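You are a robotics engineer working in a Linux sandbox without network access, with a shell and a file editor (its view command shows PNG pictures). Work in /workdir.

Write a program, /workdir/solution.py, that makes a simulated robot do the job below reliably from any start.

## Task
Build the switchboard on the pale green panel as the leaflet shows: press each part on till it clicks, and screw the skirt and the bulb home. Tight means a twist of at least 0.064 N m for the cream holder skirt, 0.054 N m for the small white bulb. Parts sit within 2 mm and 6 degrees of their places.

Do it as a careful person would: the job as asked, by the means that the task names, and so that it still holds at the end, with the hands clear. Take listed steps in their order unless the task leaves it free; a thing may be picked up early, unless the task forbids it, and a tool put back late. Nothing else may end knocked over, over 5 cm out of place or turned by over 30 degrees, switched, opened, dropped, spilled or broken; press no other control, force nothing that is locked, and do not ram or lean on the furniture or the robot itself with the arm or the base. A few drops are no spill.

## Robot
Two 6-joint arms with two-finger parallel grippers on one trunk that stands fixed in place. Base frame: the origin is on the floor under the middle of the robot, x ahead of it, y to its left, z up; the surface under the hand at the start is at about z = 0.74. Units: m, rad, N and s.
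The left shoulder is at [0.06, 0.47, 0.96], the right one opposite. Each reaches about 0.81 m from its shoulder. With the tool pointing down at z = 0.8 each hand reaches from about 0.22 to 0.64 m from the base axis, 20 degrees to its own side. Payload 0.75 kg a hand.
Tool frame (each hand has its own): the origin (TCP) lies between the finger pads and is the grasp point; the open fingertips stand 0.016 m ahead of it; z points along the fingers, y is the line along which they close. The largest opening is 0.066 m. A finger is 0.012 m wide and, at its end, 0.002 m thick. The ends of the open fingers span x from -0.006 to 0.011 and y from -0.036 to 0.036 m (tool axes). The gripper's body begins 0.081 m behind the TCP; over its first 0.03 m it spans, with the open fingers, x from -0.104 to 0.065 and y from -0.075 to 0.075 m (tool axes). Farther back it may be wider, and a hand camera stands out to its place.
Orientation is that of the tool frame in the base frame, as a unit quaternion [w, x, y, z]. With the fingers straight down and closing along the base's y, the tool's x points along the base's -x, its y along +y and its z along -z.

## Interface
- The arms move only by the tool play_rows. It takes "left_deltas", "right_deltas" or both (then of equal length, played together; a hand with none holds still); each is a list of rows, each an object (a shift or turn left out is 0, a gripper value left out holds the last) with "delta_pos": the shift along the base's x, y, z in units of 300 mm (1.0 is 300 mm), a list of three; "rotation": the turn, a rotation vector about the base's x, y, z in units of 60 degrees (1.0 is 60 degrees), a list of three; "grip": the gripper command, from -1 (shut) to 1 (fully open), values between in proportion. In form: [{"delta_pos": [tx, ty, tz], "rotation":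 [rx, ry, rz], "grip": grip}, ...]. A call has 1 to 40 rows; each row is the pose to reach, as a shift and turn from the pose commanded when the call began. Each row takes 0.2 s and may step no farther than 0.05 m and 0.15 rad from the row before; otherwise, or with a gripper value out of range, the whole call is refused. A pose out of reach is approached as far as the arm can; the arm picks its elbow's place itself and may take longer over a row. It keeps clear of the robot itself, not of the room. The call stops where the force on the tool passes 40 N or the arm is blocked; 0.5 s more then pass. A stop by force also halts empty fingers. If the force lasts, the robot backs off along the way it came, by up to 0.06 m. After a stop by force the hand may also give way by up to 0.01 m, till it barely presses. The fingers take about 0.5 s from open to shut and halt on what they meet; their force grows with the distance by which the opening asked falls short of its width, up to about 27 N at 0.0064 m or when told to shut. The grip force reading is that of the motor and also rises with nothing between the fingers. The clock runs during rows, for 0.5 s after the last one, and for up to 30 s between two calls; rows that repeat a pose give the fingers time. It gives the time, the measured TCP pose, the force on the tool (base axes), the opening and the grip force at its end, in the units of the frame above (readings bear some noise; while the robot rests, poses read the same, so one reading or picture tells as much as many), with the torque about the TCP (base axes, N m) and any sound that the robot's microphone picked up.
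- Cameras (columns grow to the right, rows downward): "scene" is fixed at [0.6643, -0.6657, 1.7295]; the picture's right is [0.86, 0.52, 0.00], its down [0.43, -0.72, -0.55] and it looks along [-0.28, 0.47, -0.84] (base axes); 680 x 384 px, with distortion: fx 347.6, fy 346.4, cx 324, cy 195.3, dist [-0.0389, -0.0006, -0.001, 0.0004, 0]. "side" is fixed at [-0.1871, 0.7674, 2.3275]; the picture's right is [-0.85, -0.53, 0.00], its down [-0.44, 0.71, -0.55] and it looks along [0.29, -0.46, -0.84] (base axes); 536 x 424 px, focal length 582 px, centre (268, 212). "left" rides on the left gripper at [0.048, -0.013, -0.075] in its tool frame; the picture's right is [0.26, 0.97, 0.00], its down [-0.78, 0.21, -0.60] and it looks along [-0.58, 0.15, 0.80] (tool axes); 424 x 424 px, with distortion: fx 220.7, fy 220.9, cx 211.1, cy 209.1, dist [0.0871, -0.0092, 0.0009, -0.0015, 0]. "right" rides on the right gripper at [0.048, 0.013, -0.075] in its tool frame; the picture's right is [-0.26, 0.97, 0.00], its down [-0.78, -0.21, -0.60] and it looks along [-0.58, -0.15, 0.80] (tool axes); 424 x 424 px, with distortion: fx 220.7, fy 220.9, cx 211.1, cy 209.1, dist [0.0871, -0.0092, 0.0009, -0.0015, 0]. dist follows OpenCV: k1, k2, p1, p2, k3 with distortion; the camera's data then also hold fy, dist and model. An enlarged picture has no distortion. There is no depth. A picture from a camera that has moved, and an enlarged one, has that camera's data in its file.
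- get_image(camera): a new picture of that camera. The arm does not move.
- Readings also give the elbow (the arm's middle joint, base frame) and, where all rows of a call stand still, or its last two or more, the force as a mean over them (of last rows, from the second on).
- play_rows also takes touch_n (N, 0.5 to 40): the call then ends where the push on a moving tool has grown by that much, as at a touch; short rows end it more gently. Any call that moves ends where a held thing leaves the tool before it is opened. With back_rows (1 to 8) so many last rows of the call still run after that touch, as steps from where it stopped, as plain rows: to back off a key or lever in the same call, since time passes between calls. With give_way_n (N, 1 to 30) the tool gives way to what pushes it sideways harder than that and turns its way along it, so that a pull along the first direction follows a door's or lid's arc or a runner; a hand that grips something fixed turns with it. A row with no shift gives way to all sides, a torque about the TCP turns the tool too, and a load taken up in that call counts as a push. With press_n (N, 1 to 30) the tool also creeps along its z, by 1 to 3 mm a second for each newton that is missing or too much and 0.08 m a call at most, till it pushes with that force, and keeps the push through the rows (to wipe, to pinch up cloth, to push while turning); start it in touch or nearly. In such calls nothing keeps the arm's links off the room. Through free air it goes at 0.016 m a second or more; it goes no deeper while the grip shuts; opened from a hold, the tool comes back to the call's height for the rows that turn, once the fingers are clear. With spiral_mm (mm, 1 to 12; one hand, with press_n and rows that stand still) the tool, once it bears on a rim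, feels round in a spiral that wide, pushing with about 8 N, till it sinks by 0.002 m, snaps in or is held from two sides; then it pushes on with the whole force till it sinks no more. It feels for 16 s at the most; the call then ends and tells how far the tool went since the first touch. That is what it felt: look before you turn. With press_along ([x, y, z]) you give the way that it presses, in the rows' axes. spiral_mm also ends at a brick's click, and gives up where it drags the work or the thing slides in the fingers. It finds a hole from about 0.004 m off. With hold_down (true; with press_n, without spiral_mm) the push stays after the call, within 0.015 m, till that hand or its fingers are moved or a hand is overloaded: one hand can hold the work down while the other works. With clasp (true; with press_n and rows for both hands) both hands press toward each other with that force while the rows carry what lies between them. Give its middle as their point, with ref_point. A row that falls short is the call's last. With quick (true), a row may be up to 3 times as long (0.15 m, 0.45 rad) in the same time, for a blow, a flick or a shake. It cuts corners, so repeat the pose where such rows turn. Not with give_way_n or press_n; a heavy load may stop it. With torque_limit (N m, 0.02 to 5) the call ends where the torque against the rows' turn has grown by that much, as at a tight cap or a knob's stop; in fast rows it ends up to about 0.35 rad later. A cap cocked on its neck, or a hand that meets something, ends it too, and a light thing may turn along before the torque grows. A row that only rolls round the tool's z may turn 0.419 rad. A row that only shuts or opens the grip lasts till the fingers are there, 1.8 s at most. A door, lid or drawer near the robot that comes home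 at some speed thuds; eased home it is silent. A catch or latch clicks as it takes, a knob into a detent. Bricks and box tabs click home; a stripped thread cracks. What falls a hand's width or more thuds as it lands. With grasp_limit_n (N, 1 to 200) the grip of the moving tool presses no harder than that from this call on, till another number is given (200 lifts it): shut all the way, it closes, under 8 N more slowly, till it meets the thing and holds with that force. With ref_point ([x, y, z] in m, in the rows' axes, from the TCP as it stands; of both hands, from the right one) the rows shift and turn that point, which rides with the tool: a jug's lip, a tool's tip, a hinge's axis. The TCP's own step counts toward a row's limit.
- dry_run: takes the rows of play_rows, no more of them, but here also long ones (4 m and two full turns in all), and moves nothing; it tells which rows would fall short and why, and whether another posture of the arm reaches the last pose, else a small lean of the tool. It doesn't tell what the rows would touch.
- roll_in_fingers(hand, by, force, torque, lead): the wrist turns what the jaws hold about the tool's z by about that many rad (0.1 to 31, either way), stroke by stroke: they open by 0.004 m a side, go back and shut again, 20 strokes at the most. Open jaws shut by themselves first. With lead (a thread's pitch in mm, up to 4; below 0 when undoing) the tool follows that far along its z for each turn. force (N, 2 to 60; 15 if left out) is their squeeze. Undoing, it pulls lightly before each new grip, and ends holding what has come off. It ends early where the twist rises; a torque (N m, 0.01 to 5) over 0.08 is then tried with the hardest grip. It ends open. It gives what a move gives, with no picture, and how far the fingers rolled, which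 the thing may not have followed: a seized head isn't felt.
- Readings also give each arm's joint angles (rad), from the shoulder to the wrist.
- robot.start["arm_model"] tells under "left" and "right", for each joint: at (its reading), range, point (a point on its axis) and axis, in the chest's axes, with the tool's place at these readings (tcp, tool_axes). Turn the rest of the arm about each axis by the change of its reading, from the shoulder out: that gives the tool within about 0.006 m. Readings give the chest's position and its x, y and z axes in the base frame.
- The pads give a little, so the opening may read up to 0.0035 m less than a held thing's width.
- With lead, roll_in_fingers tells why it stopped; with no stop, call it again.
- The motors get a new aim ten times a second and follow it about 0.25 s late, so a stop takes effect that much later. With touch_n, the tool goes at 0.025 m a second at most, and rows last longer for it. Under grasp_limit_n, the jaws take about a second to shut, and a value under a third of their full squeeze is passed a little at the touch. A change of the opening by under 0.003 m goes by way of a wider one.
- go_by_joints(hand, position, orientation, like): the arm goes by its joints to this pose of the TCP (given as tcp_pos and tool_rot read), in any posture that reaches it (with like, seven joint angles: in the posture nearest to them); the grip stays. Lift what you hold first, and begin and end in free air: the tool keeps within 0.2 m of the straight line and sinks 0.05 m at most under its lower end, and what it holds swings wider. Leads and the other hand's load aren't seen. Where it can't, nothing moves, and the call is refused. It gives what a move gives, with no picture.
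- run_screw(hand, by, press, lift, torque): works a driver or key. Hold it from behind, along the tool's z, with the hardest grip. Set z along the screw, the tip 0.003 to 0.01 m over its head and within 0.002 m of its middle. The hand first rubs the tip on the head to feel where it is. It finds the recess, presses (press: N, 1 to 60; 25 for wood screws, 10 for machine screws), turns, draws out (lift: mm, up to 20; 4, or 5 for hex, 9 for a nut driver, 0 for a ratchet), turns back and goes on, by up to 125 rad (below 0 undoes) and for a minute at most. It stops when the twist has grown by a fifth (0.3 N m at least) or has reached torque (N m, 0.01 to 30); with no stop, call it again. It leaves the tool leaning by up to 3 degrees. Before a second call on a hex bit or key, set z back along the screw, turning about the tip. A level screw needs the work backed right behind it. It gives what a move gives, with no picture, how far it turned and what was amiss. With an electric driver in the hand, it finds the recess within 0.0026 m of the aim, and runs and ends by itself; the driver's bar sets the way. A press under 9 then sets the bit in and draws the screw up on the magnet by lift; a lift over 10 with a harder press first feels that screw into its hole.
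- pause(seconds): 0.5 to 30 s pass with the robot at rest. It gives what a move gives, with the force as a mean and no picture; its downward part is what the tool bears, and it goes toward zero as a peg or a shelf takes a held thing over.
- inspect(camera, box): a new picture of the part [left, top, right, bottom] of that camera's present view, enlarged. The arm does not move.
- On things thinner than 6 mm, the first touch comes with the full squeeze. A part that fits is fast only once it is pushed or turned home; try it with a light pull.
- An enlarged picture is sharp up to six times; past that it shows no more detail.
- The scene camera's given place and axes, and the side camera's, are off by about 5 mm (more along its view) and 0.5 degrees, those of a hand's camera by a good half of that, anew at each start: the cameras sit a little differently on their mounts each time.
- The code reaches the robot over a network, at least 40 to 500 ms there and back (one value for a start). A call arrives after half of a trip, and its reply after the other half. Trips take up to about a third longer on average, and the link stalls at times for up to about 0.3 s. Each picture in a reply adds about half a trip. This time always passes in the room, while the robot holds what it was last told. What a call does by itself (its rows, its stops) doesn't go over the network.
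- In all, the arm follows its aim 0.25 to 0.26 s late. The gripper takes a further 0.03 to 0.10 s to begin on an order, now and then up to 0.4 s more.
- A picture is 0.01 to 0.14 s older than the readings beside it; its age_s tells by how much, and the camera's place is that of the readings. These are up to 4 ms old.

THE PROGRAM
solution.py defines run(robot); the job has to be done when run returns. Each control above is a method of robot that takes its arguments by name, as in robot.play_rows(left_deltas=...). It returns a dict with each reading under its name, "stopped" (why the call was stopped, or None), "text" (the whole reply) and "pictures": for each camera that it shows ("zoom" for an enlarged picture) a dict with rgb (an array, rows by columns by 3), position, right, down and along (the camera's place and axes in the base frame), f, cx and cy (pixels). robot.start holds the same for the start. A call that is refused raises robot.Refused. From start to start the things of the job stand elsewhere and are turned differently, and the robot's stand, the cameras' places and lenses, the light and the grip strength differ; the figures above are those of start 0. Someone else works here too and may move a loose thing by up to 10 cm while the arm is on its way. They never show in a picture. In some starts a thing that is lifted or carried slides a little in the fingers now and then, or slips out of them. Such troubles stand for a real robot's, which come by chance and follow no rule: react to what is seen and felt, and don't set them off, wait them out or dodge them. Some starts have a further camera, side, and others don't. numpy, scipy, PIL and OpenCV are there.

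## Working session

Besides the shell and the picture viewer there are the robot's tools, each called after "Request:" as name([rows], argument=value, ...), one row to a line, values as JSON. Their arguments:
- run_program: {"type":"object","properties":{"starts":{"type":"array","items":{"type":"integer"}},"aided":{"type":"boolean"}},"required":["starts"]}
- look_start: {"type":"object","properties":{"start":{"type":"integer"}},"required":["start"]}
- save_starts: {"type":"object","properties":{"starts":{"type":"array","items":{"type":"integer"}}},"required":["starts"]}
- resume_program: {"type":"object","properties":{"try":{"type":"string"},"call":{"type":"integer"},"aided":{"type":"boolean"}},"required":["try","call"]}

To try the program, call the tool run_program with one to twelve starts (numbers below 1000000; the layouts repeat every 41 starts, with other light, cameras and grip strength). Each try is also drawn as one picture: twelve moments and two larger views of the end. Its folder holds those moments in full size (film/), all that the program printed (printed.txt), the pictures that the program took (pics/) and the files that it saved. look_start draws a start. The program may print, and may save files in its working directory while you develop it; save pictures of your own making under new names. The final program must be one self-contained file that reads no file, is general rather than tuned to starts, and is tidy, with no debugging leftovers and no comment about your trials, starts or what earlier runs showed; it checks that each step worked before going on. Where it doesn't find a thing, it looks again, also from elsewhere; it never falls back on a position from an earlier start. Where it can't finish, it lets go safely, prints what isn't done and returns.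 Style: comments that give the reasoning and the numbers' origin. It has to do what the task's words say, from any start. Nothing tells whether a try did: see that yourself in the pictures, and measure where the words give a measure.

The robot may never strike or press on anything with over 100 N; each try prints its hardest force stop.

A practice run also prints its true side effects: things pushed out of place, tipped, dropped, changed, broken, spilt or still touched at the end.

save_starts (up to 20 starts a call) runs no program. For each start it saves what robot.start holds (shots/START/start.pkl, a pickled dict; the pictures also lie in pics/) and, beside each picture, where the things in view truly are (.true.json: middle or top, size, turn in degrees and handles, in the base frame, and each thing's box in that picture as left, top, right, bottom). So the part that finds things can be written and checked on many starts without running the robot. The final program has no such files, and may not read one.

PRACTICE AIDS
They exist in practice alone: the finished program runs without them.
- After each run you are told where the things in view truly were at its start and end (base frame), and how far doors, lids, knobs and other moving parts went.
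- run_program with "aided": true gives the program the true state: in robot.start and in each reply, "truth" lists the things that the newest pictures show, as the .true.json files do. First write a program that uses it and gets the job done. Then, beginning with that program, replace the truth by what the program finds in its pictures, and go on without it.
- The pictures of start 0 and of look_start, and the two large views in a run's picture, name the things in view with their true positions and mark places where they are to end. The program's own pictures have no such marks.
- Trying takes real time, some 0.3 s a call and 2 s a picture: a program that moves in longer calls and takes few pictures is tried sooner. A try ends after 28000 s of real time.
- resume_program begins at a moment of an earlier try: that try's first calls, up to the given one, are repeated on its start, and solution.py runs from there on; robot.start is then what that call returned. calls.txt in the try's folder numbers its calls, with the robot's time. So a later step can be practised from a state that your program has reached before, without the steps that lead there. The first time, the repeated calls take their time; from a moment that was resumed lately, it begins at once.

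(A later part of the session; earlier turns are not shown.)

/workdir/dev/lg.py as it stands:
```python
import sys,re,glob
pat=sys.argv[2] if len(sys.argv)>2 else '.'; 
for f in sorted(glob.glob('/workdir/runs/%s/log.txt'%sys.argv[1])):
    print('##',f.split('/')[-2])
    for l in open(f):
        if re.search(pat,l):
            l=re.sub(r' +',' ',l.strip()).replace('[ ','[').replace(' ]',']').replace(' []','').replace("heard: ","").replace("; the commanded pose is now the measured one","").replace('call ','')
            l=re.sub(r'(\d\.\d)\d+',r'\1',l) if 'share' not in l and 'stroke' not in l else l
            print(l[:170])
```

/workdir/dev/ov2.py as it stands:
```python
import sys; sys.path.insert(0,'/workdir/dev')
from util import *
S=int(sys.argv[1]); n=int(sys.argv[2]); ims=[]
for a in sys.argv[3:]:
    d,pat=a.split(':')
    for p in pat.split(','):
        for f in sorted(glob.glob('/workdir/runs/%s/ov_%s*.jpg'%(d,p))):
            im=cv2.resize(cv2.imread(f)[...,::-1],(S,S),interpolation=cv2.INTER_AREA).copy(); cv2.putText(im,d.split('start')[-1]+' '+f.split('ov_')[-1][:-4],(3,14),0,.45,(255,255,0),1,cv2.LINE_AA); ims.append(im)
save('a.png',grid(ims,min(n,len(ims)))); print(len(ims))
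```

Request:
run_program(starts=[2,3,6,20,36])

```text
start 2: the program ran to its end; ended at 412 s after 172 calls; force stops 0; side effects: none; picture: runs/021_start2/film.png
truly, at the start (base frame, m): black circuit breaker middle [0.554, 0.108, 0.77], turned 147.0 degrees; white fuse base middle [0.45, 0.099, 0.758], turned -64.0 degrees; white fuse carrier middle [0.556, 0.309, 0.758], turned 176.0 degrees; brown fuse base middle [0.621, 0.272, 0.758], turned -143.0 degrees; brown fuse carrier middle [0.35, 0.208, 0.753], turned -12.0 degrees; cream light switch middle [0.346, -0.142, 0.752], turned 177.0 degrees; cream light switch middle [0.619, -0.038, 0.761], turned 47.0 degrees; cream light switch middle [0.353, 0.275, 0.758], turned 143.0 degrees; rubber cable bush middle [0.348, 0.33, 0.748], turned 100.0 degrees; rubber cable bush middle [0.348, -0.018, 0.746], turned 108.0 degrees; pilot lamp body middle [0.614, 0.19, 0.761], turned 73.0 degrees; red lamp lens middle [0.419, 0.228, 0.757], turned 165.0 degrees; grey fan regulator middle [0.528, -0.486, 0.766], turned -62.0 degrees; black regulator knob middle [0.622, -0.232, 0.757], turned -9.0 degrees; outlet contact base middle [0.389, -0.428, 0.759], turned 135.0 degrees; white outlet cover middle [0.778, -0.442, 0.746], turned 126.0 degrees
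truly, at the end (base frame, m): black circuit breaker middle [0.554, 0.108, 0.77], turned 147.0 degrees; white fuse base middle [0.45, 0.099, 0.758], turned -64.0 degrees; white fuse carrier middle [0.556, 0.309, 0.758], turned 176.0 degrees; brown fuse base middle [0.621, 0.272, 0.758], turned -143.0 degrees; brown fuse carrier middle [0.35, 0.208, 0.753], turned -12.0 degrees; cream light switch middle [0.346, -0.142, 0.752], turned 177.0 degrees; cream light switch middle [0.619, -0.038, 0.761], turned 47.0 degrees; cream light switch middle [0.353, 0.275, 0.758], turned 143.0 degrees; rubber cable bush middle [0.348, 0.33, 0.748], turned 100.0 degrees; rubber cable bush middle [0.348, -0.018, 0.746], turned 108.0 degrees; pilot lamp body middle [0.614, 0.19, 0.761], turned 73.0 degrees; red lamp lens middle [0.419, 0.228, 0.757], turned 165.0 degrees; grey fan regulator middle [0.528, -0.486, 0.766], turned -62.0 degrees; black regulator knob middle [0.622, -0.232, 0.757], turned -9.0 degrees; outlet contact base middle [0.389, -0.428, 0.759], turned 135.0 degrees; white outlet cover middle [0.778, -0.442, 0.746], turned 126.0 degrees
FAILED Trouble(Trouble('no grasp takes the breaker to its seat'))

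start 3: the program ran to its end; ended at 2047 s after 1174 calls; force stops 1, the hardest at 45 N; side effects: sw bulb is still touched; picture: runs/021_start3/film.png
truly, at the start (base frame, m): black circuit breaker middle [0.511, 0.171, 0.77], turned -57.0 degrees; white fuse base middle [0.377, 0.355, 0.749], turned -21.0 degrees; white fuse carrier middle [0.492, 0.277, 0.762], turned 60.0 degrees; brown fuse base middle [0.435, 0.242, 0.758], turned -178.0 degrees; brown fuse carrier middle [0.483, 0.361, 0.753], turned -82.0 degrees; cream light switch middle [0.3, -0.181, 0.757], turned -93.0 degrees; cream light switch middle [0.356, 0.177, 0.761], turned 113.0 degrees; cream light switch middle [0.623, 0.034, 0.757], turned -107.0 degrees; rubber cable bush middle [0.515, 0.062, 0.757], turned 116.0 degrees; rubber cable bush middle [0.518, -0.276, 0.757], turned -12.0 degrees; pilot lamp body middle [0.651, 0.161, 0.752], turned 104.0 degrees; red lamp lens middle [0.287, 0.009, 0.748], turned 125.0 degrees; grey fan regulator middle [0.617, -0.341, 0.763], turned -21.0 degrees; black regulator knob middle [0.457, -0.384, 0.757], turned 118.0 degrees; outlet contact base middle [0.341, -0.481, 0.759], turned 89.0 degrees; white outlet cover middle [0.307, -0.232, 0.753], turned 89.0 degrees
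truly, at the end (base frame, m): black circuit breaker middle [0.484, -0.035, 0.786], turned -92.0 degrees; white fuse base middle [0.482, -0.083, 0.775], turned -93.0 degrees; white fuse carrier middle [0.482, -0.083, 0.787], turned -93.0 degrees; brown fuse base middle [0.48, -0.127, 0.777], turned -93.0 degrees; brown fuse carrier middle [0.48, -0.127, 0.789], turned -93.0 degrees; cream light switch middle [0.407, -0.028, 0.776], turned 88.0 degrees; cream light switch middle [0.403, -0.104, 0.779], turned -93.0 degrees; cream light switch middle [0.405, -0.066, 0.778], turned -92.0 degrees; rubber cable bush middle [0.361, -0.045, 0.774], turned 146.0 degrees; rubber cable bush middle [0.359, -0.085, 0.775], turned -168.0 degrees; pilot lamp body middle [0.486, -0.162, 0.781], turned -60.0 degrees; red lamp lens middle [0.486, -0.162, 0.794], turned 54.0 degrees; grey fan regulator middle [0.395, -0.156, 0.786], turned 177.0 degrees; black regulator knob middle [0.395, -0.156, 0.801], turned 68.0 degrees; outlet contact base middle [0.392, -0.225, 0.781], turned -93.0 degrees; white outlet cover middle [0.392, -0.225, 0.791], turned 88.0 degrees
FAILED Trouble(Trouble('no free way for the hand'))

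start 6: the program ran to its end; ended at 454 s after 215 calls; force stops 0; side effects: none; picture: runs/021_start6/film.png
truly, at the start (base frame, m): black circuit breaker middle [0.615, 0.344, 0.768], turned -24.0 degrees; white fuse base middle [0.509, 0.358, 0.758], turned -168.0 degrees; white fuse carrier middle [0.616, 0.188, 0.753], turned -174.0 degrees; brown fuse base middle [0.511, 0.487, 0.749], turned 128.0 degrees; brown fuse carrier middle [0.416, 0.524, 0.753], turned -24.0 degrees; cream light switch middle [0.624, 0.069, 0.752], turned -170.0 degrees; cream light switch middle [0.383, 0.273, 0.761], turned -54.0 degrees; cream light switch middle [0.3, 0.25, 0.757], turned -62.0 degrees; rubber cable bush middle [0.491, 0.18, 0.757], turned -45.0 degrees; rubber cable bush middle [0.323, -0.097, 0.757], turned 157.0 degrees; pilot lamp body middle [0.319, 0.387, 0.761], turned 129.0 degrees; red lamp lens middle [0.279, 0.426, 0.748], turned 75.0 degrees; grey fan regulator middle [0.366, -0.421, 0.761], turned -104.0 degrees; black regulator knob middle [0.277, 0.015, 0.748], turned 21.0 degrees; outlet contact base middle [0.304, -0.278, 0.756], turned 0.0 degrees; white outlet cover middle [0.41, -0.162, 0.755], turned 30.0 degrees
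truly, at the end (base frame, m): black circuit breaker middle [0.615, 0.344, 0.768], turned -24.0 degrees; white fuse base middle [0.509, 0.358, 0.758], turned -168.0 degrees; white fuse carrier middle [0.616, 0.188, 0.753], turned -174.0 degrees; brown fuse base middle [0.511, 0.487, 0.749], turned 128.0 degrees; brown fuse carrier middle [0.416, 0.524, 0.753], turned -24.0 degrees; cream light switch middle [0.624, 0.069, 0.752], turned -170.0 degrees; cream light switch middle [0.383, 0.273, 0.761], turned -54.0 degrees; cream light switch middle [0.3, 0.25, 0.757], turned -62.0 degrees; rubber cable bush middle [0.491, 0.18, 0.757], turned -45.0 degrees; rubber cable bush middle [0.323, -0.097, 0.757], turned 157.0 degrees; pilot lamp body middle [0.319, 0.387, 0.761], turned 129.0 degrees; red lamp lens middle [0.279, 0.426, 0.748], turned 75.0 degrees; grey fan regulator middle [0.366, -0.421, 0.761], turned -104.0 degrees; black regulator knob middle [0.277, 0.015, 0.748], turned 21.0 degrees; outlet contact base middle [0.304, -0.278, 0.756], turned 0.0 degrees; white outlet cover middle [0.41, -0.162, 0.755], turned 30.0 degrees
FAILED Trouble(Trouble('no grasp takes the breaker to its seat'))

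start 20: the program ran to its end; ended at 1066 s after 589 calls; force stops 0; side effects: none; picture: runs/021_start20/film.png
truly, at the start (base frame, m): black circuit breaker middle [0.538, 0.234, 0.77], turned 137.0 degrees; white fuse base middle [0.37, 0.238, 0.758], turned -149.0 degrees; white fuse carrier middle [0.455, 0.27, 0.751], turned -94.0 degrees; brown fuse base middle [0.594, -0.133, 0.758], turned -18.0 degrees; brown fuse carrier middle [0.564, 0.085, 0.762], turned -37.0 degrees; cream light switch middle [0.285, -0.16, 0.752], turned 162.0 degrees; cream light switch middle [0.39, 0.323, 0.752], turned -76.0 degrees; cream light switch middle [0.379, 0.168, 0.761], turned 125.0 degrees; rubber cable bush middle [0.658, 0.158, 0.748], turned -66.0 degrees; rubber cable bush middle [0.397, 0.003, 0.757], turned -21.0 degrees; pilot lamp body middle [0.621, 0.025, 0.749], turned 178.0 degrees; red lamp lens middle [0.314, 0.26, 0.748], turned -75.0 degrees; grey fan regulator middle [0.41, -0.376, 0.766], turned -126.0 degrees; black regulator knob middle [0.515, -0.676, 0.748], turned -108.0 degrees; outlet contact base middle [0.535, -0.371, 0.759], turned -148.0 degrees; white outlet cover middle [0.621, -0.521, 0.752], turned -73.0 degrees
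truly, at the end (base frame, m): black circuit breaker middle [0.488, -0.075, 0.785], turned -90.0 degrees; white fuse base middle [0.488, -0.123, 0.773], turned -90.0 degrees; white fuse carrier middle [0.487, -0.123, 0.784], turned -90.0 degrees; brown fuse base middle [0.488, -0.167, 0.773], turned -90.0 degrees; brown fuse carrier middle [0.488, -0.167, 0.784], turned 90.0 degrees; cream light switch middle [0.41, -0.071, 0.775], turned 90.0 degrees; cream light switch middle [0.41, -0.147, 0.775], turned 89.0 degrees; cream light switch middle [0.41, -0.109, 0.775], turned -89.0 degrees; rubber cable bush middle [0.365, -0.13, 0.772], turned -109.0 degrees; rubber cable bush middle [0.365, -0.09, 0.772], turned -26.0 degrees; pilot lamp body middle [0.621, 0.025, 0.749], turned 178.0 degrees; red lamp lens middle [0.314, 0.26, 0.748], turned -75.0 degrees; grey fan regulator middle [0.404, -0.2, 0.78], turned 0.0 degrees; black regulator knob middle [0.515, -0.676, 0.748], turned -108.0 degrees; outlet contact base middle [0.535, -0.371, 0.759], turned -148.0 degrees; white outlet cover middle [0.621, -0.521, 0.752], turned -73.0 degrees
FAILED Trouble(Trouble('no grasp takes the lamp body to its seat'))

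start 36: the program ran to its end; ended at 587 s after 347 calls; force stops 0; side effects: sw carrier0 is still touched; sw carrier0 does not stay where it was left; picture: runs/021_start36/film.png
truly, at the start (base frame, m): black circuit breaker middle [0.566, 0.262, 0.77], turned 86.0 degrees; white fuse base middle [0.587, 0.167, 0.758], turned -107.0 degrees; white fuse carrier middle [0.64, 0.316, 0.753], turned 127.0 degrees; brown fuse base middle [0.295, 0.547, 0.749], turned 78.0 degrees; brown fuse carrier middle [0.625, 0.415, 0.751], turned -15.0 degrees; cream light switch middle [0.355, 0.456, 0.761], turned -62.0 degrees; cream light switch middle [0.435, 0.561, 0.752], turned 135.0 degrees; cream light switch middle [0.339, 0.36, 0.761], turned -118.0 degrees; rubber cable bush middle [0.45, 0.367, 0.757], turned -89.0 degrees; rubber cable bush middle [0.409, 0.452, 0.757], turned -9.0 degrees; pilot lamp body middle [0.568, 0.488, 0.761], turned -176.0 degrees; red lamp lens middle [0.525, 0.512, 0.748], turned -28.0 degrees; grey fan regulator middle [0.499, -0.392, 0.757], turned -169.0 degrees; black regulator knob middle [0.28, -0.084, 0.748], turned -124.0 degrees; outlet contact base middle [0.337, -0.366, 0.755], turned -84.0 degrees; white outlet cover middle [0.401, -0.297, 0.755], turned 111.0 degrees
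truly, at the end (base frame, m): black circuit breaker middle [0.531, 0.169, 0.794], turned 85.0 degrees; white fuse base middle [0.527, 0.121, 0.782], turned -95.0 degrees; white fuse carrier middle [0.487, 0.126, 0.814], turned 90.0 degrees; brown fuse base middle [0.523, 0.077, 0.782], turned -95.0 degrees; brown fuse carrier middle [0.625, 0.415, 0.751], turned -15.0 degrees; cream light switch middle [0.355, 0.456, 0.761], turned -62.0 degrees; cream light switch middle [0.435, 0.561, 0.752], turned 135.0 degrees; cream light switch middle [0.339, 0.36, 0.761], turned -118.0 degrees; rubber cable bush middle [0.45, 0.367, 0.757], turned -89.0 degrees; rubber cable bush middle [0.409, 0.452, 0.757], turned -9.0 degrees; pilot lamp body middle [0.568, 0.488, 0.761], turned -176.0 degrees; red lamp lens middle [0.525, 0.512, 0.748], turned -28.0 degrees; grey fan regulator middle [0.499, -0.392, 0.757], turned -169.0 degrees; black regulator knob middle [0.28, -0.084, 0.748], turned -124.0 degrees; outlet contact base middle [0.337, -0.366, 0.755], turned -84.0 degrees; white outlet cover middle [0.401, -0.297, 0.755], turned 111.0 degrees
FAILED Trouble(Trouble('the seat is not to be made out'))
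```

```bash
cd /workdir && python3 dev/lg.py '021_start[26]' 'TROUBLE|survey|see|cal|leaflet' | cut -c1-400 | head -24; python3 dev/lg.py 021_start36 '.' | sed -n '/white carrier.,/,$p' | head -90
```

```text
## 021_start2
cal 22 [0.4 -0.0 0.7] [0. 0. -0.4] 0.1
== state cal 54 t 143 real 65
leaflet 0.9 [257.4 -74. -19.6]
001_survey bulb 1 q0.7 (526 -399); holder 0 q0.7 (365 -627); regulator 0 q0.7 (525 -488); breaker 0 q0.5 (556 106); outlet base 0 q0.5 (387 -429); cover 0 q0.7 (775 -446)
== state 00 97 t 205 real 112
002_see breaker 0 q0.7 (556 106)
003_see
TROUBLE no grasp takes the breaker to its seat fetch>taking>taking
005_see breaker 0 q0.6 (555 106); white base 0 q0.6 (452 98)
006_see
007_see breaker 0 q0.7 (556 106)
008_see
TROUBLE no grasp takes the breaker to its seat fetch>taking>taking
010_see breaker 0 q0.6 (556 106); brown base 0 q0.6 (625 269); white base 180 q0.7 (452 97); lamp body 0 q0.6 (617 187)
011_see
012_see breaker 0 q0.7 (556 106)
013_see
TROUBLE no grasp takes the breaker to its seat fetch>taking>taking
015_see breaker 0 q0.6 (556 105); white base 0 q0.6 (452 97); lamp body 0 q0.6 (617 187); lens 0 q0.7 (422 227); brown base 93 q0.3 (618 271)
016_see
017_see breaker 0 q0.7 (556 106)
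018_see
TROUBLE no grasp takes the breaker to its seat fetch>taking>taking
===== ('white carrier', 'white base')
038_see white carrier 180 q0.8 (638 313)
039_see
plan left total 16.0 take 2.9 pinch [0. 0. 15.5] lean in part 135 1.0 w 44
040_lying share 0.83 [-0.29 0.5 -0.08]
at [-0.8 -0.3 0.3] [-16.6 2.3 7.4]
041_held share 0.65 w 42.9 [-0.85 -0.19 1.52] [0.08 -0.56 0.15]
place: direct inf via 1.2 + 11.1 [0.4 0.4 0.7] up 0.0
042_held share 0.78 w 42.9 [0.06 0.02 -0.04] [0.08 0.37 0.11]
down [-0.1 -0.1 0.9] [-10.1 -2.3 7.5]
043_see white carrier 96 q0.5 (487 455)
044_see
plan left total 6.3 take 2.9 pinch [0. 0. 22.] lean in part 52 -1.0 w 44
045_lying share 0.35 [0.81 0.38 0.75]
at [-0.1 0.0 0.3] [-5.6 -1.9 5.]
046_held share 0.46 w 42.6 [-0.69 -0.67 2.32] [-0.17 7.4 0.08]
wide 0.3 -> 0.4
047_held share 0.32 w 42.6 [0.46 -0.3 -0.6] [-0.15 -0.1 -0.89]
048_panel share 0.46 [-0.24 0.95 -0.46] [-0.3 0.22 0.27]
near [-1.5 0.6 18.3] [-0.2 -0.4 -0.0] [-13.2 4.2 5.5] 42.6
wide 0.3 -> 0.3
049_held share 0.30 w 42.6 [2.1 -0.16 1.26] [-0.33 1.67 0.19]
TROUBLE the white carrier is not in the fingers as it should be fetch>press_on>line_up>see_both>see_held
wide 0.3 -> 0.4
050_held share 0.46 w 42.6 [4.87 0.1 -3.01] [0.18 25.33 0.9]
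place: direct inf via 0.0 + 10.8 [0.4 0.2 0.7] up 0.0
051_held share 0.48 w 42.6 [0.07 0.02 0.07] [0.19 -0.03 0.14]
down [0.8 -0.1 4.5] [-5.4 4. 14.4]
052_see white carrier 90 q0.8 (446 273)
053_see
plan left total 4.5 take 1.1 pinch [0. 0. 22.] lean in part 52 -1.0 w 44
054_lying share 0.87 [0.47 -0.55 0.09]
at [-0.0 0.0 -0.3] [-8.4 8.6 5.]
055_held share 0.78 w 42.9 [1.11 0.59 0.52] [0.37 0.18 -0.11]
wide 0.5 -> 0.5
056_held share 0.57 w 42.9 [0.16 -0.06 -0.12] [0.24 0.22 0.21]
057_panel share 0.61 [-0.08 0.57 0.09] [-0.57 -0.22 0.04]
near [-0.6 0.3 18.0] [-0.3 -0.1 -0.1] [5.6 -0.8 4.4] 42.9
058_held share 0.53 w 42.9 [-0.27 0.02 0.19] [0.05 -0.85 -0.11]
059_panel share 0.61 [-0.41 0.84 -0.04] [-0.53 -0.1 0.17]
step [-1.9 0.4 14.3] [-0.1 -0.3 -0.2] [-4.5 2.4 4.5] 42.9
mouth [0.0 -0.5 13.9] [0.1 0.2 0.0] [4.3 -0.7 -1.7] 42.9
in0 [-1.2 0.9 8.9] [-0.2 -0.1 -0.0] [-15. 5.2 5.2] 42.9
in0 [-0.7 0.5 7.6] [0. -0.1 -0.0] [-11.7 5.3 6.3] 42.9
in0 [-0.6 -0.5 7.7] [0.0 0.0 -0.0] [-5.2 4.1 6.6] 42.9
in1 [0.3 -0.2 6.3] [-0. 0.0 -0.1] [-14.9 5.1 5.9] 42.9
F4 [-0.3 -0.1 -0.8] [4.2 -4.4 7.6]
F8 [-0.9 -0.5 -2.] [13.2 -10.8 7.1]
F12 [-1.5 -0.0 -2.3] [2.9 -10.2 13.1]
F16 [-1.8 1.3 -3.3] [6.3 -12.5 17.3]
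F20 [-1.7 3.5 -5.7] [3.5 -13.6 21.1]
F24 [-2.7 2.3 -5.1] [3.2 -18.2 27.3]
relaxed [3.0 9.0 1.8] [-14.5 10.4 -7.5] [-6.1 0.6 -1.1] 44.8
TROUBLE the white carrier does not go into its seat fetch>press_on
wide 0.2 -> 0.2
060_held share 0.21 w 44.8 [-0.92 -0.42 0.47] [0.88 2.42 -2.01]
TROUBLE the white carrier is not in the fingers as it should be recover>see_held
wide 0.2 -> 0.2
061_held share 0.21 w 44.8 [-1.01 -0.3 0.62] [0.79 1.69 -1.78]
TROUBLE the white carrier is not in the fingers as it should be recover>see_held
wide 0.2 -> 0.2
062_held share 0.25 w 44.8 [-1.38 -0.54 1.6] [1.09 1.11 -2.]
TROUBLE the white carrier is not in the fingers as it should be recover>see_held
place: direct inf via 1.3 + 7.5 [0.5 0.4 0.7] up 1.0
down [0.3 0.2 -0.9] [-19.4 -4.2 6.9]
063_see white carrier 0 q0.8 (505 444)
064_see
plan left total 0.5 take 0.0 pinch [0. 0. 22.] lean in part 0 0.0 w 23
065_lying share 0.83 [0.08 0.34 0.38]
at [-0.6 0.1 -0.1] [-7.1 0.5 -4.1]
066_held share 0.74 w 21.8 [-0.49 0.58 -0.18] [0.01 0. -0.09]
067_held share 0.66 w 21.8 [0.05 -0.05 -0.23] [0.16 0.03 -0.09]
068_panel share 0.10 [-3.01 -2.61 -1.35] [-0.01 0.3 -0.71]
TROUBLE the seat is not to be made out fetch>press_on>line_up>see_both>see_panel
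069_held share 0.70 w 21.8 [-0.09 0.12 0.29] [-0.3 0.11 0.09]
070_held share 0.64 w 21.8 [0.05 -0.05 -0.2] [-0.05 -0.08 0.02]
071_panel share 0.10 [-2.94 -2.75 -0.71] [0.08 0.32 -0.96]
TROUBLE the seat is not to be made out fetch>press_on>line_up>see_both>see_panel
072_held share 0.67 w 21.8 [-0.08 0.07 0.21] [-0. 0.05 -0.02]
073_held share 0.62 w 21.8 [0.02 -0.15 0.34] [0.26 0.52 -0.15]
074_panel share 0.13 [1.7 -2.14 0.33] [0.25 -0.45 -0.58]
TROUBLE the seat is not to be made out fetch>press_on>line_up>see_both>see_panel
075_held share 0.64 w 21.8 [0.01 -0.03 -0.32] [0.14 -0.5 0.08]
place: direct inf via 0.0 + 7.5 [0.4 0.4 0.7] up 1.0
076_held share 0.67 w 21.8 [0.06 0.04 -0.21] [-0.22 -0.08 -0.03]
down [1.8 0.0 0.4] [5.5 -1. 8.1]
077_see white carrier 0 q0.8 (489 462)
078_see
plan left total 0.5 take 0.0 pinch [0. 0. 22.] lean in part 0 0.0 w 23
079_lying share 0.84 [-0.18 -0.02 0.05]
```

```bash
cd /workdir && python3 dev/lg.py '021_start3' 'TROUBLE|=====|!!|MEND|UNBAL|seated|stroke|lag|cpu|tips' | cut -c1-150
```

```text
## 021_start3
===== ('breaker', 'breaker')
!! 123 fetch>press_on>press ['snap']
013_seated share 0.52 [0.91 0.11 -0.92] [0.32 -0.95 0.47]
===== ('white base', 'white base')
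!! 170 fetch>press_on>press ['snap']
028_seated share 0.60 [-0.34 -0.64 0.65] [0.16 0.2 -0.23]
===== ('brown base', 'brown base')
!! 217 fetch>press_on>press ['snap']
043_seated share 0.63 [0.03 -0. -0.14] [-0.52 0.33 -0.04]
===== ('white carrier', 'white base')
!! 256 fetch>press_on>press>relax ['pop']
TROUBLE the white carrier does not go into its seat fetch>press_on
!! 262 fetch>set_down>move ['snap']
TROUBLE the white carrier is not in the fingers fetch>take
TROUBLE the white carrier does not go into its seat fetch>press_on
!! 337 fetch>press_on>press ['snap']
074_seated share 0.76 [-0.36 0.19 0.94] [1.58 0.06 -0.98]
===== ('brown carrier', 'brown base')
!! 389 fetch>press_on>press ['snap']
089_seated share 0.77 [-0.32 0.35 0.92] [0.09 -0.97 0.26]
===== ('switch', 'switch 1')
!! 415 fetch>press_on>press ['snap']
099_seated share 0.81 [0.24 -0.1 1.58] [0.11 0.29 0.05]
===== ('switch', 'switch 2')
!! 443 fetch>press_on>slide_in>steer ['snap']
109_seated share 0.78 [-0.19 0.11 0.61] [-0.23 -0.54 0.06]
===== ('switch', 'switch 3')
!! 471 fetch>press_on>press ['snap']
119_seated share 0.81 [-0. -0.01 1.43] [-0.62 0.08 -0.25]
===== ('bush', 'bush 1')
!! 501 fetch>press_on>press ['snap']
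129_seated share 0.82 [0.22 0.07 -0.37] [-0.26 -0.15 -0.]
===== ('bush', 'bush 2')
!! 529 fetch>press_on>press ['snap']
139_seated share 0.70 [-0.1 0.22 -0.44] [0.02 -0.06 -0.01]
===== ('regulator', 'regulator')
!! 559 fetch>press_on>press ['snap']
149_seated share 0.64 [-0.08 0.8 0.36] [0.5 -0.01 0.4]
===== ('lamp body', 'lamp body')
!! 606 fetch>press_on>press ['snap']
164_seated share 0.78 [-0.15 -0.51 0.6] [-0.7 0.16 -0.]
===== ('knob', 'regulator')
!! 635 fetch>press_on>slide_in>steer ['snap, pop']
MEND 1 regulator
174_seated share 0.66 [-0.02 0.07 0.5] [0.41 -0.03 -0.13]
!! 644 secure>mend>press_again>open_to ['snap']
176_seated share 0.63 [-0.11 -0.2 0.05] [-0.32 0.74 0.01]
===== ('lens', 'lamp body')
!! 672 fetch>press_on>slide_in>steer ['pop']
186_seated share 0.84 [0. 0.19 0.27] [-0. -0.11 -0.]
!! 684 secure>push_home>steer ['snap']
tips [0.9 0.5 1.2] [-2.3 -1.7 5.1]
MEND 1 lamp body
188_seated share 0.72 [0.01 -0.29 -0.31] [-0.66 0.1 -0.02]
!! 695 secure>mend>press_again>press ['snap']
190_seated share 0.78 [-0.02 0. -1.05] [-0.05 -0.16 -0.02]
===== ('holder', 'holder')
!! 723 fetch>press_on>press ['snap']
200_seated share 0.81 [-0.8 0.05 0.53] [0.05 -0.18 -0.06]
===== ('outlet base', 'outlet base')
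!! 750 fetch>press_on>press ['snap']
210_seated share 0.65 [0.6 -0.4 1.49] [-0.57 -0.56 -0.03]
===== ('skirt', 'holder')
!! 782 fetch>set_on>slide_in>steer ['pop']
MEND 1 holder
220_seated share 0.77 [-0.22 -0.11 0.08] [0.5 0.37 0.02]
!! 796 secure>mend>press_again>press ['snap']
strokes right cost 3.8 lean 0 angle 120
222_seated share 0.63 [0.38 -0.18 5.57] [-0.54 -1.08 0.]
stroke h 5.6 turned 120 dz -0.7 tw -0.03>0.00 w 43.8 [-5.2 -3.4 4.2] None
lag [0.1 2.5 0.0 0.0 0.3 -0.1]
224_seated share 0.69 [0.35 -0.17 4.97] [-0.39 -0.82 0.12]
stroke h 5.0 turned 120 dz -0.1 tw -0.05>-0.01 w 44.3 [-5. -3.4 3.2] None
lag [0.2 2.7 -0.3 0.0 0.4 0.3]
226_seated share 0.70 [0.37 -0.22 4.12] [-0.4 -0.85 0.01]
stroke h 4.1 turned 120 dz -1.5 tw -0.02>0.05 w 43.9 [2. 2.4 3.8] None
lag [0.1 2.6 -0.2 -0.0 0.4 0.0]
228_seated share 0.67 [0.42 -0.18 3.37] [-0.38 -1.02 -0.07]
stroke h 3.4 turned 120 dz -0.9 tw 0.00>0.02 w 44.0 [-5.2 -3. 4.1] None
lag [0.1 2.6 -0.2 0.0 0.3 0.1]
230_seated share 0.67 [0.39 -0.21 2.44] [-0.64 -0.98 0.23]
stroke h 2.4 turned 120 dz -1.1 tw -0.03>-0.07 w 44.3 [3.1 2.6 6.5] None
lag [0.0 2.7 -0.3 0.0 0.4 0.3]
232_seated share 0.64 [0.39 -0.26 1.55] [-0.9 -1.24 0.26]
!! 834 secure>screw_home>stroke ['pop', 'stopped in row 16 (right hand): the torque grew by the amount asked']
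stroke h 1.6 turned 42 dz -0.4 tw 0.01>-0.09 w 43.3 [5.7 4.3 1.] stopped in row 16 (right hand): the torque grew by the amoun
lag [-0.3 1.5 -0.3 1.2 0.3 -0.9]
234_seated share 0.61 [0.22 -0.2 0.89] [-0.65 -0.91 -0.03]
MEND 1 holder
236_seated share 0.75 [0.02 -0.52 1.18] [-0.18 0.09 0.18]
!! 846 secure>mend>press_again>press ['snap']
strokes right cost 3.8 lean 0 angle 120
238_seated share 0.56 [0.19 -0.14 0.78] [-0.56 -0.4 0.07]
!! 858 secure>screw_home>stroke ['pop']
stroke h 0.8 turned 120 dz 0.1 tw 0.01>0.00 w 44.0 [-11.1 -6.3 5.3] None
lag [-0.3 1.6 -0.5 1.3 0.4 -1.3]
240_seated share 0.61 [0.23 -0.32 0.79] [-1.05 -1.08 -0.05]
MEND 1 holder
242_seated share 0.76 [-0.39 -0.28 1.36] [0.42 0.21 0.03]
!! 874 secure>mend>press_again>press ['snap']
strokes right cost 3.8 lean 0 angle 120
244_seated share 0.58 [0.25 -0.11 0.17] [-0.43 -0.59 0.06]
!! 891 secure>screw_home>stroke ['stopped in row 15 (right hand): the torque grew by the amount asked']
stroke h 0.2 turned 42 dz -1.4 tw -0.08>-0.25 w 43.5 [5. 2.6 2.] stopped in row 15 (right hand): the torque grew by the amoun
lag [-0.3 1.5 -0.6 1.1 0.6 -1.6]
246_seated share 0.60 [0.21 -0.36 0.45] [-1.42 -1.28 0.04]
!! 899 secure>screw_home>stroke>open_to ['pop']
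stroke h 0.5 turned 120 dz 0.9 tw 0.05>0.02 w 44.7 [-11.4 -6.1 3.5] None
lag [-0.3 1.6 -0.6 1.4 0.3 -1.8]
248_seated share 0.59 [0.32 -0.36 0.77] [-1.01 -1.28 0.07]
MEND 1 holder
250_seated share 0.78 [-0.05 -0.41 1.49] [0.55 0.2 0.01]
!! 916 secure>mend>press_again>press ['snap']
strokes right cost 3.8 lean 0 angle 120
252_seated share 0.59 [0.27 -0.12 0.14] [-0.43 -0.55 -0.02]
!! 927 secure>screw_home>stroke ['stopped in row 3 (right hand): the torque grew by the amount asked']
stroke h 0.1 turned 3 dz -0.1 tw 0.05>-0.14 w 43.4 [6.2 4.3 2.2] stopped in row 3 (right hand): the torque grew by the amount
lag [-0.2 1.6 -0.6 0.3 0.3 -0.3]
254_seated share 0.58 [0.29 -0.24 0.4] [-1.24 -1.47 -0.02]
!! 932 secure>screw_home>stroke ['stopped in row 5 (right hand): the torque grew by the amount asked']
stroke h 0.4 turned 12 dz -0.1 tw 0.02>-0.25 w 43.4 [4.8 2.2 0.9] stopped in row 5 (right hand): the torque grew by the amount
lag [-0.2 1.3 -0.0 0.6 0.1 -1.5]
256_seated share 0.58 [0.17 -0.34 0.42] [-1.57 -1.25 -0.03]
!! 937 secure>screw_home>stroke ['stopped in row 12 (right hand): the torque grew by the amount asked']
stroke h 0.4 turned 30 dz -0.1 tw -0.05>-0.25 w 43.1 [4.8 2.1 1.1] stopped in row 12 (right hand): the torque grew by the amoun
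lag [-0.2 1.4 -0.5 1.0 0.2 -1.4]
258_seated share 0.59 [0.38 -0.1 0.45] [-0.37 -1.19 -0.08]
!! 942 secure>screw_home>stroke ['stopped in row 3 (right hand): the torque grew by the amount asked']
stroke h 0.4 turned 3 dz -0.2 tw 0.03>-0.18 w 43.4 [1. 1.6 1.9] stopped in row 3 (right hand): the torque grew by the amount
lag [-0.1 0.1 0.1 0.3 -0.2 -0.6]
260_seated share 0.61 [0.38 -0.17 0.48] [-0.62 -1.38 0.11]
!! 948 secure>screw_home>stroke ['stopped in row 3 (right hand): the torque grew by the amount asked']
stroke h 0.5 turned 3 dz 0.1 tw -0.05>-0.24 w 43.4 [5.1 3.2 2.3] stopped in row 3 (right hand): the torque grew by the amount
lag [0.0 0.1 0.3 -0.0 -0.2 -0.7]
262_seated share 0.61 [0.29 -0.23 0.33] [-1.27 -1.57 0.14]
===== ('cover', 'outlet base')
TROUBLE the fingers have met something fetch>take>come_down
278_seated share 0.77 [-0.08 0.45 2.51] [0.45 -0.25 0.42]
tips [0.4 -0.0 -0.6] [3.4 2.4 6.9]
!! 1009 secure>push_home>press ['snap']
280_seated share 0.80 [-0.18 0.55 -0.35] [0.01 -0.4 0.2]
===== ('bulb', 'holder')
TROUBLE the bulb does not go down onto its thread fetch>set_on
TROUBLE no free way for the hand fetch>set_on>line_up>bring>travel>find_way
!! 1056 fetch>set_on>slide_in>steer ['pop']
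MEND 1 holder
296_seated share 0.47 [-0.46 -0.2 0.09] [-0.11 0.99 -0.]
TROUBLE the fingers miss the holder in its seat secure>mend>press_again
MEND 1 holder
301_seated share 0.51 [-0.58 0.23 0.44] [0.32 1.36 -0.18]
MEND 1 holder
303_seated share 0.51 [-0.44 -0.31 -0.18] [-0.7 0.82 -0.09]
!! 1111 secure>mend>press_again>press ['stopped in row 1 (right hand): the force on the tool passed its limit at 45 N (the readings are from after the
MEND 1 lamp body
TROUBLE no free way for the hand secure>mend>press_again>come_over>travel>find_way
MEND 1 holder
308_seated share 0.53 [-0.43 0.18 0.29] [0.23 0.77 -0.21]
!! 1131 secure>mend>press_again>press ['snap']
strokes right cost 3.8 lean 0 angle 120
!! 1135 secure>screw_home>come_over>travel ['pop']
TROUBLE the seat is not to be made out secure>screw_home>see_seated>see_panel
MEND 1 holder
TROUBLE the seat is not to be made out secure>mend>press_again>see_seated>see_panel
MEND 1 holder
TROUBLE the seat is not to be made out secure>mend>press_again>see_seated>see_panel
MEND 1 holder
TROUBLE no free way for the hand secure>mend>press_again>come_over>travel>find_way
MEND 1 holder
TROUBLE the seat is not to be made out secure>mend>press_again>see_seated>see_panel
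TROUBLE no free way for the hand recover>find_panel_again>view_of>travel>find_way
TROUBLE no free way for the hand recover>find_panel_again>view_of>travel>find_way
TROUBLE no free way for the hand recover>find_panel_again>view_of>travel>find_way
dump(job,'%02d'%k); log('=====',tuple(step[:2])); job.do_step(step)
cpu 327 real 1457
```

View /workdir/runs/021_start3/film.png

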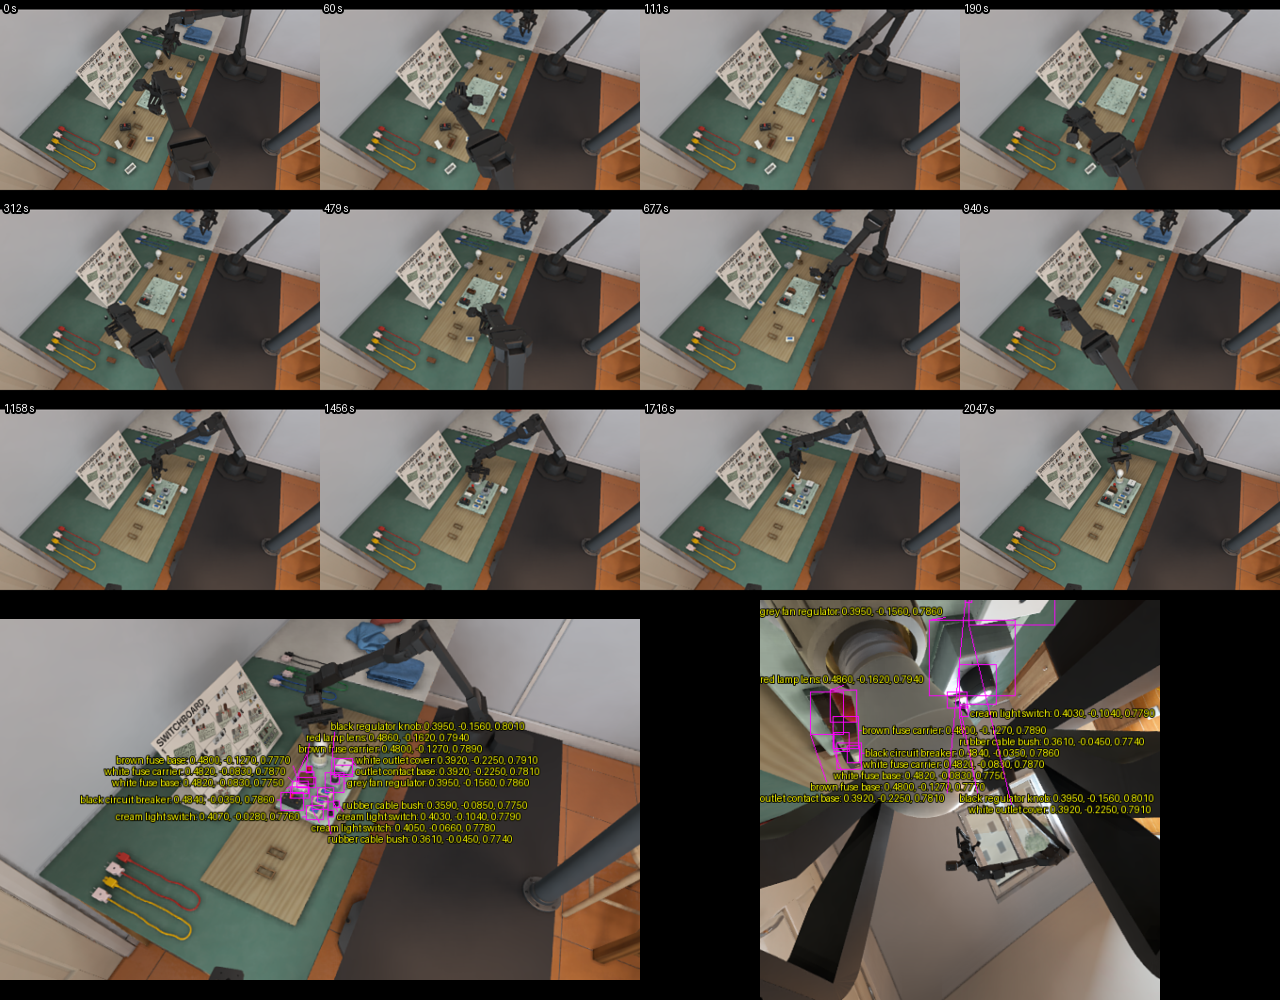

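```bash
cd /workdir && python3 dev/lg.py 021_start3 '.' | sed -n '/white carrier.,/,/brown carrier.,/p' | grep -v "_see" | cut -c1-110; python3 dev/ov2.py 320 4 021_start3:05[0-4],06[0-3] 021_start36:057,059,060,068
```

```text
===== ('white carrier', 'white base')
plan left total 5.6 take 1.4 pinch [0. 0. 22.] lean in part 52 -1.0 w 44
046_lying share 0.82 [0.09 -1.09 -0.33]
at [0.1 0.3 -0.4] [-10. 1.7 6.5]
047_held share 0.71 w 42.7 [0.95 1.33 -0.62] [0.23 0.89 0.25]
wide 0.5 -> 0.5
048_held share 0.51 w 42.7 [0.33 -0.13 -0.49] [0.62 0.4 0.08]
049_panel share 0.63 [0.06 0.17 0.33] [-0.72 -0.19 0.16]
near [0.5 -0.2 17.4] [-0.1 -0.0 0.0] [18.7 -16.3 -7.] 42.7
050_held share 0.60 w 42.7 [-0.33 0.05 0.59] [-0.18 -0.61 -0.16]
051_panel share 0.62 [0.2 -0.03 -0.23] [-0.67 -0.08 0.23]
step [0.1 0.2 15.7] [0.1 0.1 0.0] [4.1 -2.1 3.8] 42.7
step [-1.4 0.9 11.1] [-0.1 -0.1 0.0] [-17.3 16. 5.7] 42.7
mouth [-0.6 0.0 13.4] [0.0 -0.0 -0.1] [-8.1 5.4 -1.] 42.7
in0 [2.1 -0.5 13.1] [0.4 0.7 0.1] [-6.7 5.3 4.6] 42.7
in1 [0.7 -0.1 9.9] [0.1 0.5 -0.0] [3. -3.5 3.5] 42.7
in1 [0.9 -0.3 7.9] [0.1 0.4 0.1] [-19.2 17.8 8.3] 42.7
in1 [1. -0.3 7.8] [0.1 0.4 0.1] [-10.4 9.8 7.9] 42.7
in2 [1.1 -0.4 7.7] [0.3 0.4 0.1] [-11.6 9.6 7.9] 42.7
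F4 [-0.5 -0.0 -1.9] [10.4 -10.2 5.1]
F8 [-1.5 -0.2 -3.7] [6.3 -9.8 8.]
F12 [-2.4 -0.4 -4.0] [2.1 -8.4 13.7]
F16 [-3.4 0.5 -5.0] [2.2 -10. 16.6]
F20 [-4.1 -0.1 -3.8] [6.4 -16.7 20.4]
F24 [-5.5 -0.7 -2.3] [6.5 -19.7 24.8]
!! 256 fetch>press_on>press>relax ['pop']
relaxed [4.3 4.8 8.7] [-14.2 17.7 -6.9] [-15.4 14.7 0.3] 43.7 ['pop']
TROUBLE the white carrier does not go into its seat fetch>press_on
wide 0.3 -> 0.4
052_held share 0.49 w 43.7 [-2.63 -0.26 1.2] [0.66 -10.76 -3.15]
place: direct inf via 0.9 + 7.8 [0.2 0.0 0.7] up 1.0
053_held share 0.69 w 43.7 [-0.64 0.22 1.] [-0.85 -1.94 -1.08]
!! 262 fetch>set_down>move ['snap']
down [1.4 -1.8 7.0] [-13.6 16.6 19.1]
plan left total 12.2 take 0.0 pinch [0. 0. 15.5] lean in part 90 1.0 w 44
056_lying share 0.47 [1.64 0.35 1.96]
at [0.4 -1.8 1.5] [1.2 -3.8 9.9]
TROUBLE the white carrier is not in the fingers fetch>take
057_again share 0.49 [-0.02 -0.33 -1.17]
plan right total 0.8 take 0.1 pinch [0. 0. 22.] lean in part 15 -1.0 w 23
062_lying share 0.79 [-0.5 0. 0.22]
at [0.0 -0.6 -3.6] [2.5 4.9 -6.8]
063_held share 0.64 w 21.7 [1.04 0.31 -0.12] [0.37 -0.26 0.06]
064_held share 0.68 w 21.7 [0.13 0.05 -0.2] [0.18 0.12 -0.04]
065_panel share 0.50 [-0.18 0.41 -1.42] [0.53 -0.21 0.1]
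near [0.4 0.8 19.8] [0.0 0.1 -0.0] [2.9 3.2 4.4] 21.7
066_held share 0.65 w 21.7 [-0.01 -0.02 0.03] [0.01 0.08 -0.03]
067_panel share 0.51 [-0.02 0.86 -0.34] [0.23 -0.44 -0.08]
step [-0.7 0.9 17.1] [0.2 0.3 -0.0] [0.3 -0.1 4.9] 21.7
step [-1.0 0.8 13.3] [0.0 0.4 -0.0] [-3.6 -3.6 3.2] 21.7
mouth [0.3 -0.1 13.5] [-0.1 0.0 0.0] [7.3 9. -1.4] 21.7
in0 [0.7 0.4 11.2] [-0.0 -0.0 -0.1] [-0.4 -0.2 4.4] 21.7
in0 [-0.4 -0.1 6.7] [-0.3 0.2 0.2] [-9.8 -11.9 1.2] 21.7
F4 [-1.1 -0.1 -3.6] [0.7 -0.4 4.6]
F8 [-1.2 -0.7 -3.8] [2.6 2.3 7.9]
F12 [-1.2 -1.1 -4.6] [-4.5 -9. 9.1]
F16 [-0.7 -1.6 -4.8] [5.6 0.7 13.4]
F20 [-0.2 -2.0 -5.3] [3.5 -2.8 16.]
F24 [0.0 -2.4 -5.8] [9.1 1.9 20.6]
relaxed [-1.0 -0.2 1.8] [3.7 4.7 -2.4] [8.8 9.7 -1.1] 21.8
TROUBLE the white carrier does not go into its seat fetch>press_on
068_held share 0.69 w 21.8 [-0.51 -0.03 -0.01] [0.26 -1.46 -0.85]
069_held share 0.71 w 21.8 [0.04 0.01 -0.17] [0.12 -0.06 -0.05]
070_panel share 0.53 [-0.09 0.29 -0.04] [0.21 -0.61 0.2]
near [0.5 0.6 20.6] [0.1 0.1 -0.0] [2.2 3.2 5.] 21.8
071_held share 0.66 w 21.8 [-0.02 -0.04 0.09] [0.06 0.14 0.06]
072_panel share 0.51 [0. 0.42 -0.15] [0.23 -0.44 0.01]
step [-0.7 -0.4 14.2] [-0.5 0.4 0.1] [-14.3 -15.6 0.8] 21.8
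mouth [-0.3 -0.3 13.4] [-0.5 0.4 0.1] [1.5 2.8 -1.7] 21.8
in0 [0.6 0.6 12.5] [-0.0 0.2 -0.0] [1.4 2.2 4.1] 21.8
in0 [0.1 0.1 10.] [-0.2 0.3 -0.2] [-0.1 0.8 2.9] 21.8
in0 [0.7 0.9 9.4] [0.0 0.0 -0.1] [3.1 3.2 5.4] 21.8
in1 [0.6 0.9 7.1] [0.0 0.2 -0.] [3.1 3.1 4.6] 21.8
F4 [-1.9 0.1 -3.6] [-3.6 -3.5 1.6]
F8 [-1.9 -0.4 -4.9] [2.5 0.7 7.7]
F12 [-0.6 -1.4 -6.2] [2.6 -1.2 9.6]
F16 [-0.2 -1.9 -6.8] [1.5 -1.4 12.9]
!! 337 fetch>press_on>press ['snap']
F20 [-0.1 -1.8 -7.5] [16.2 13.2 19.1]
relaxed [-0.8 0.0 0.0] [2.3 2.9 -1.3] [-4.5 -2. -2.2] 21.8
073_panel share 0.56 [-0.39 -0.49 -0.85] [-0.27 -0.26 0.06]
074_seated share 0.76 [-0.36 0.19 0.94] [1.58 0.06 -0.98]
== state 04 341 t 585 real 396
===== ('brown carrier', 'brown base')
13
```

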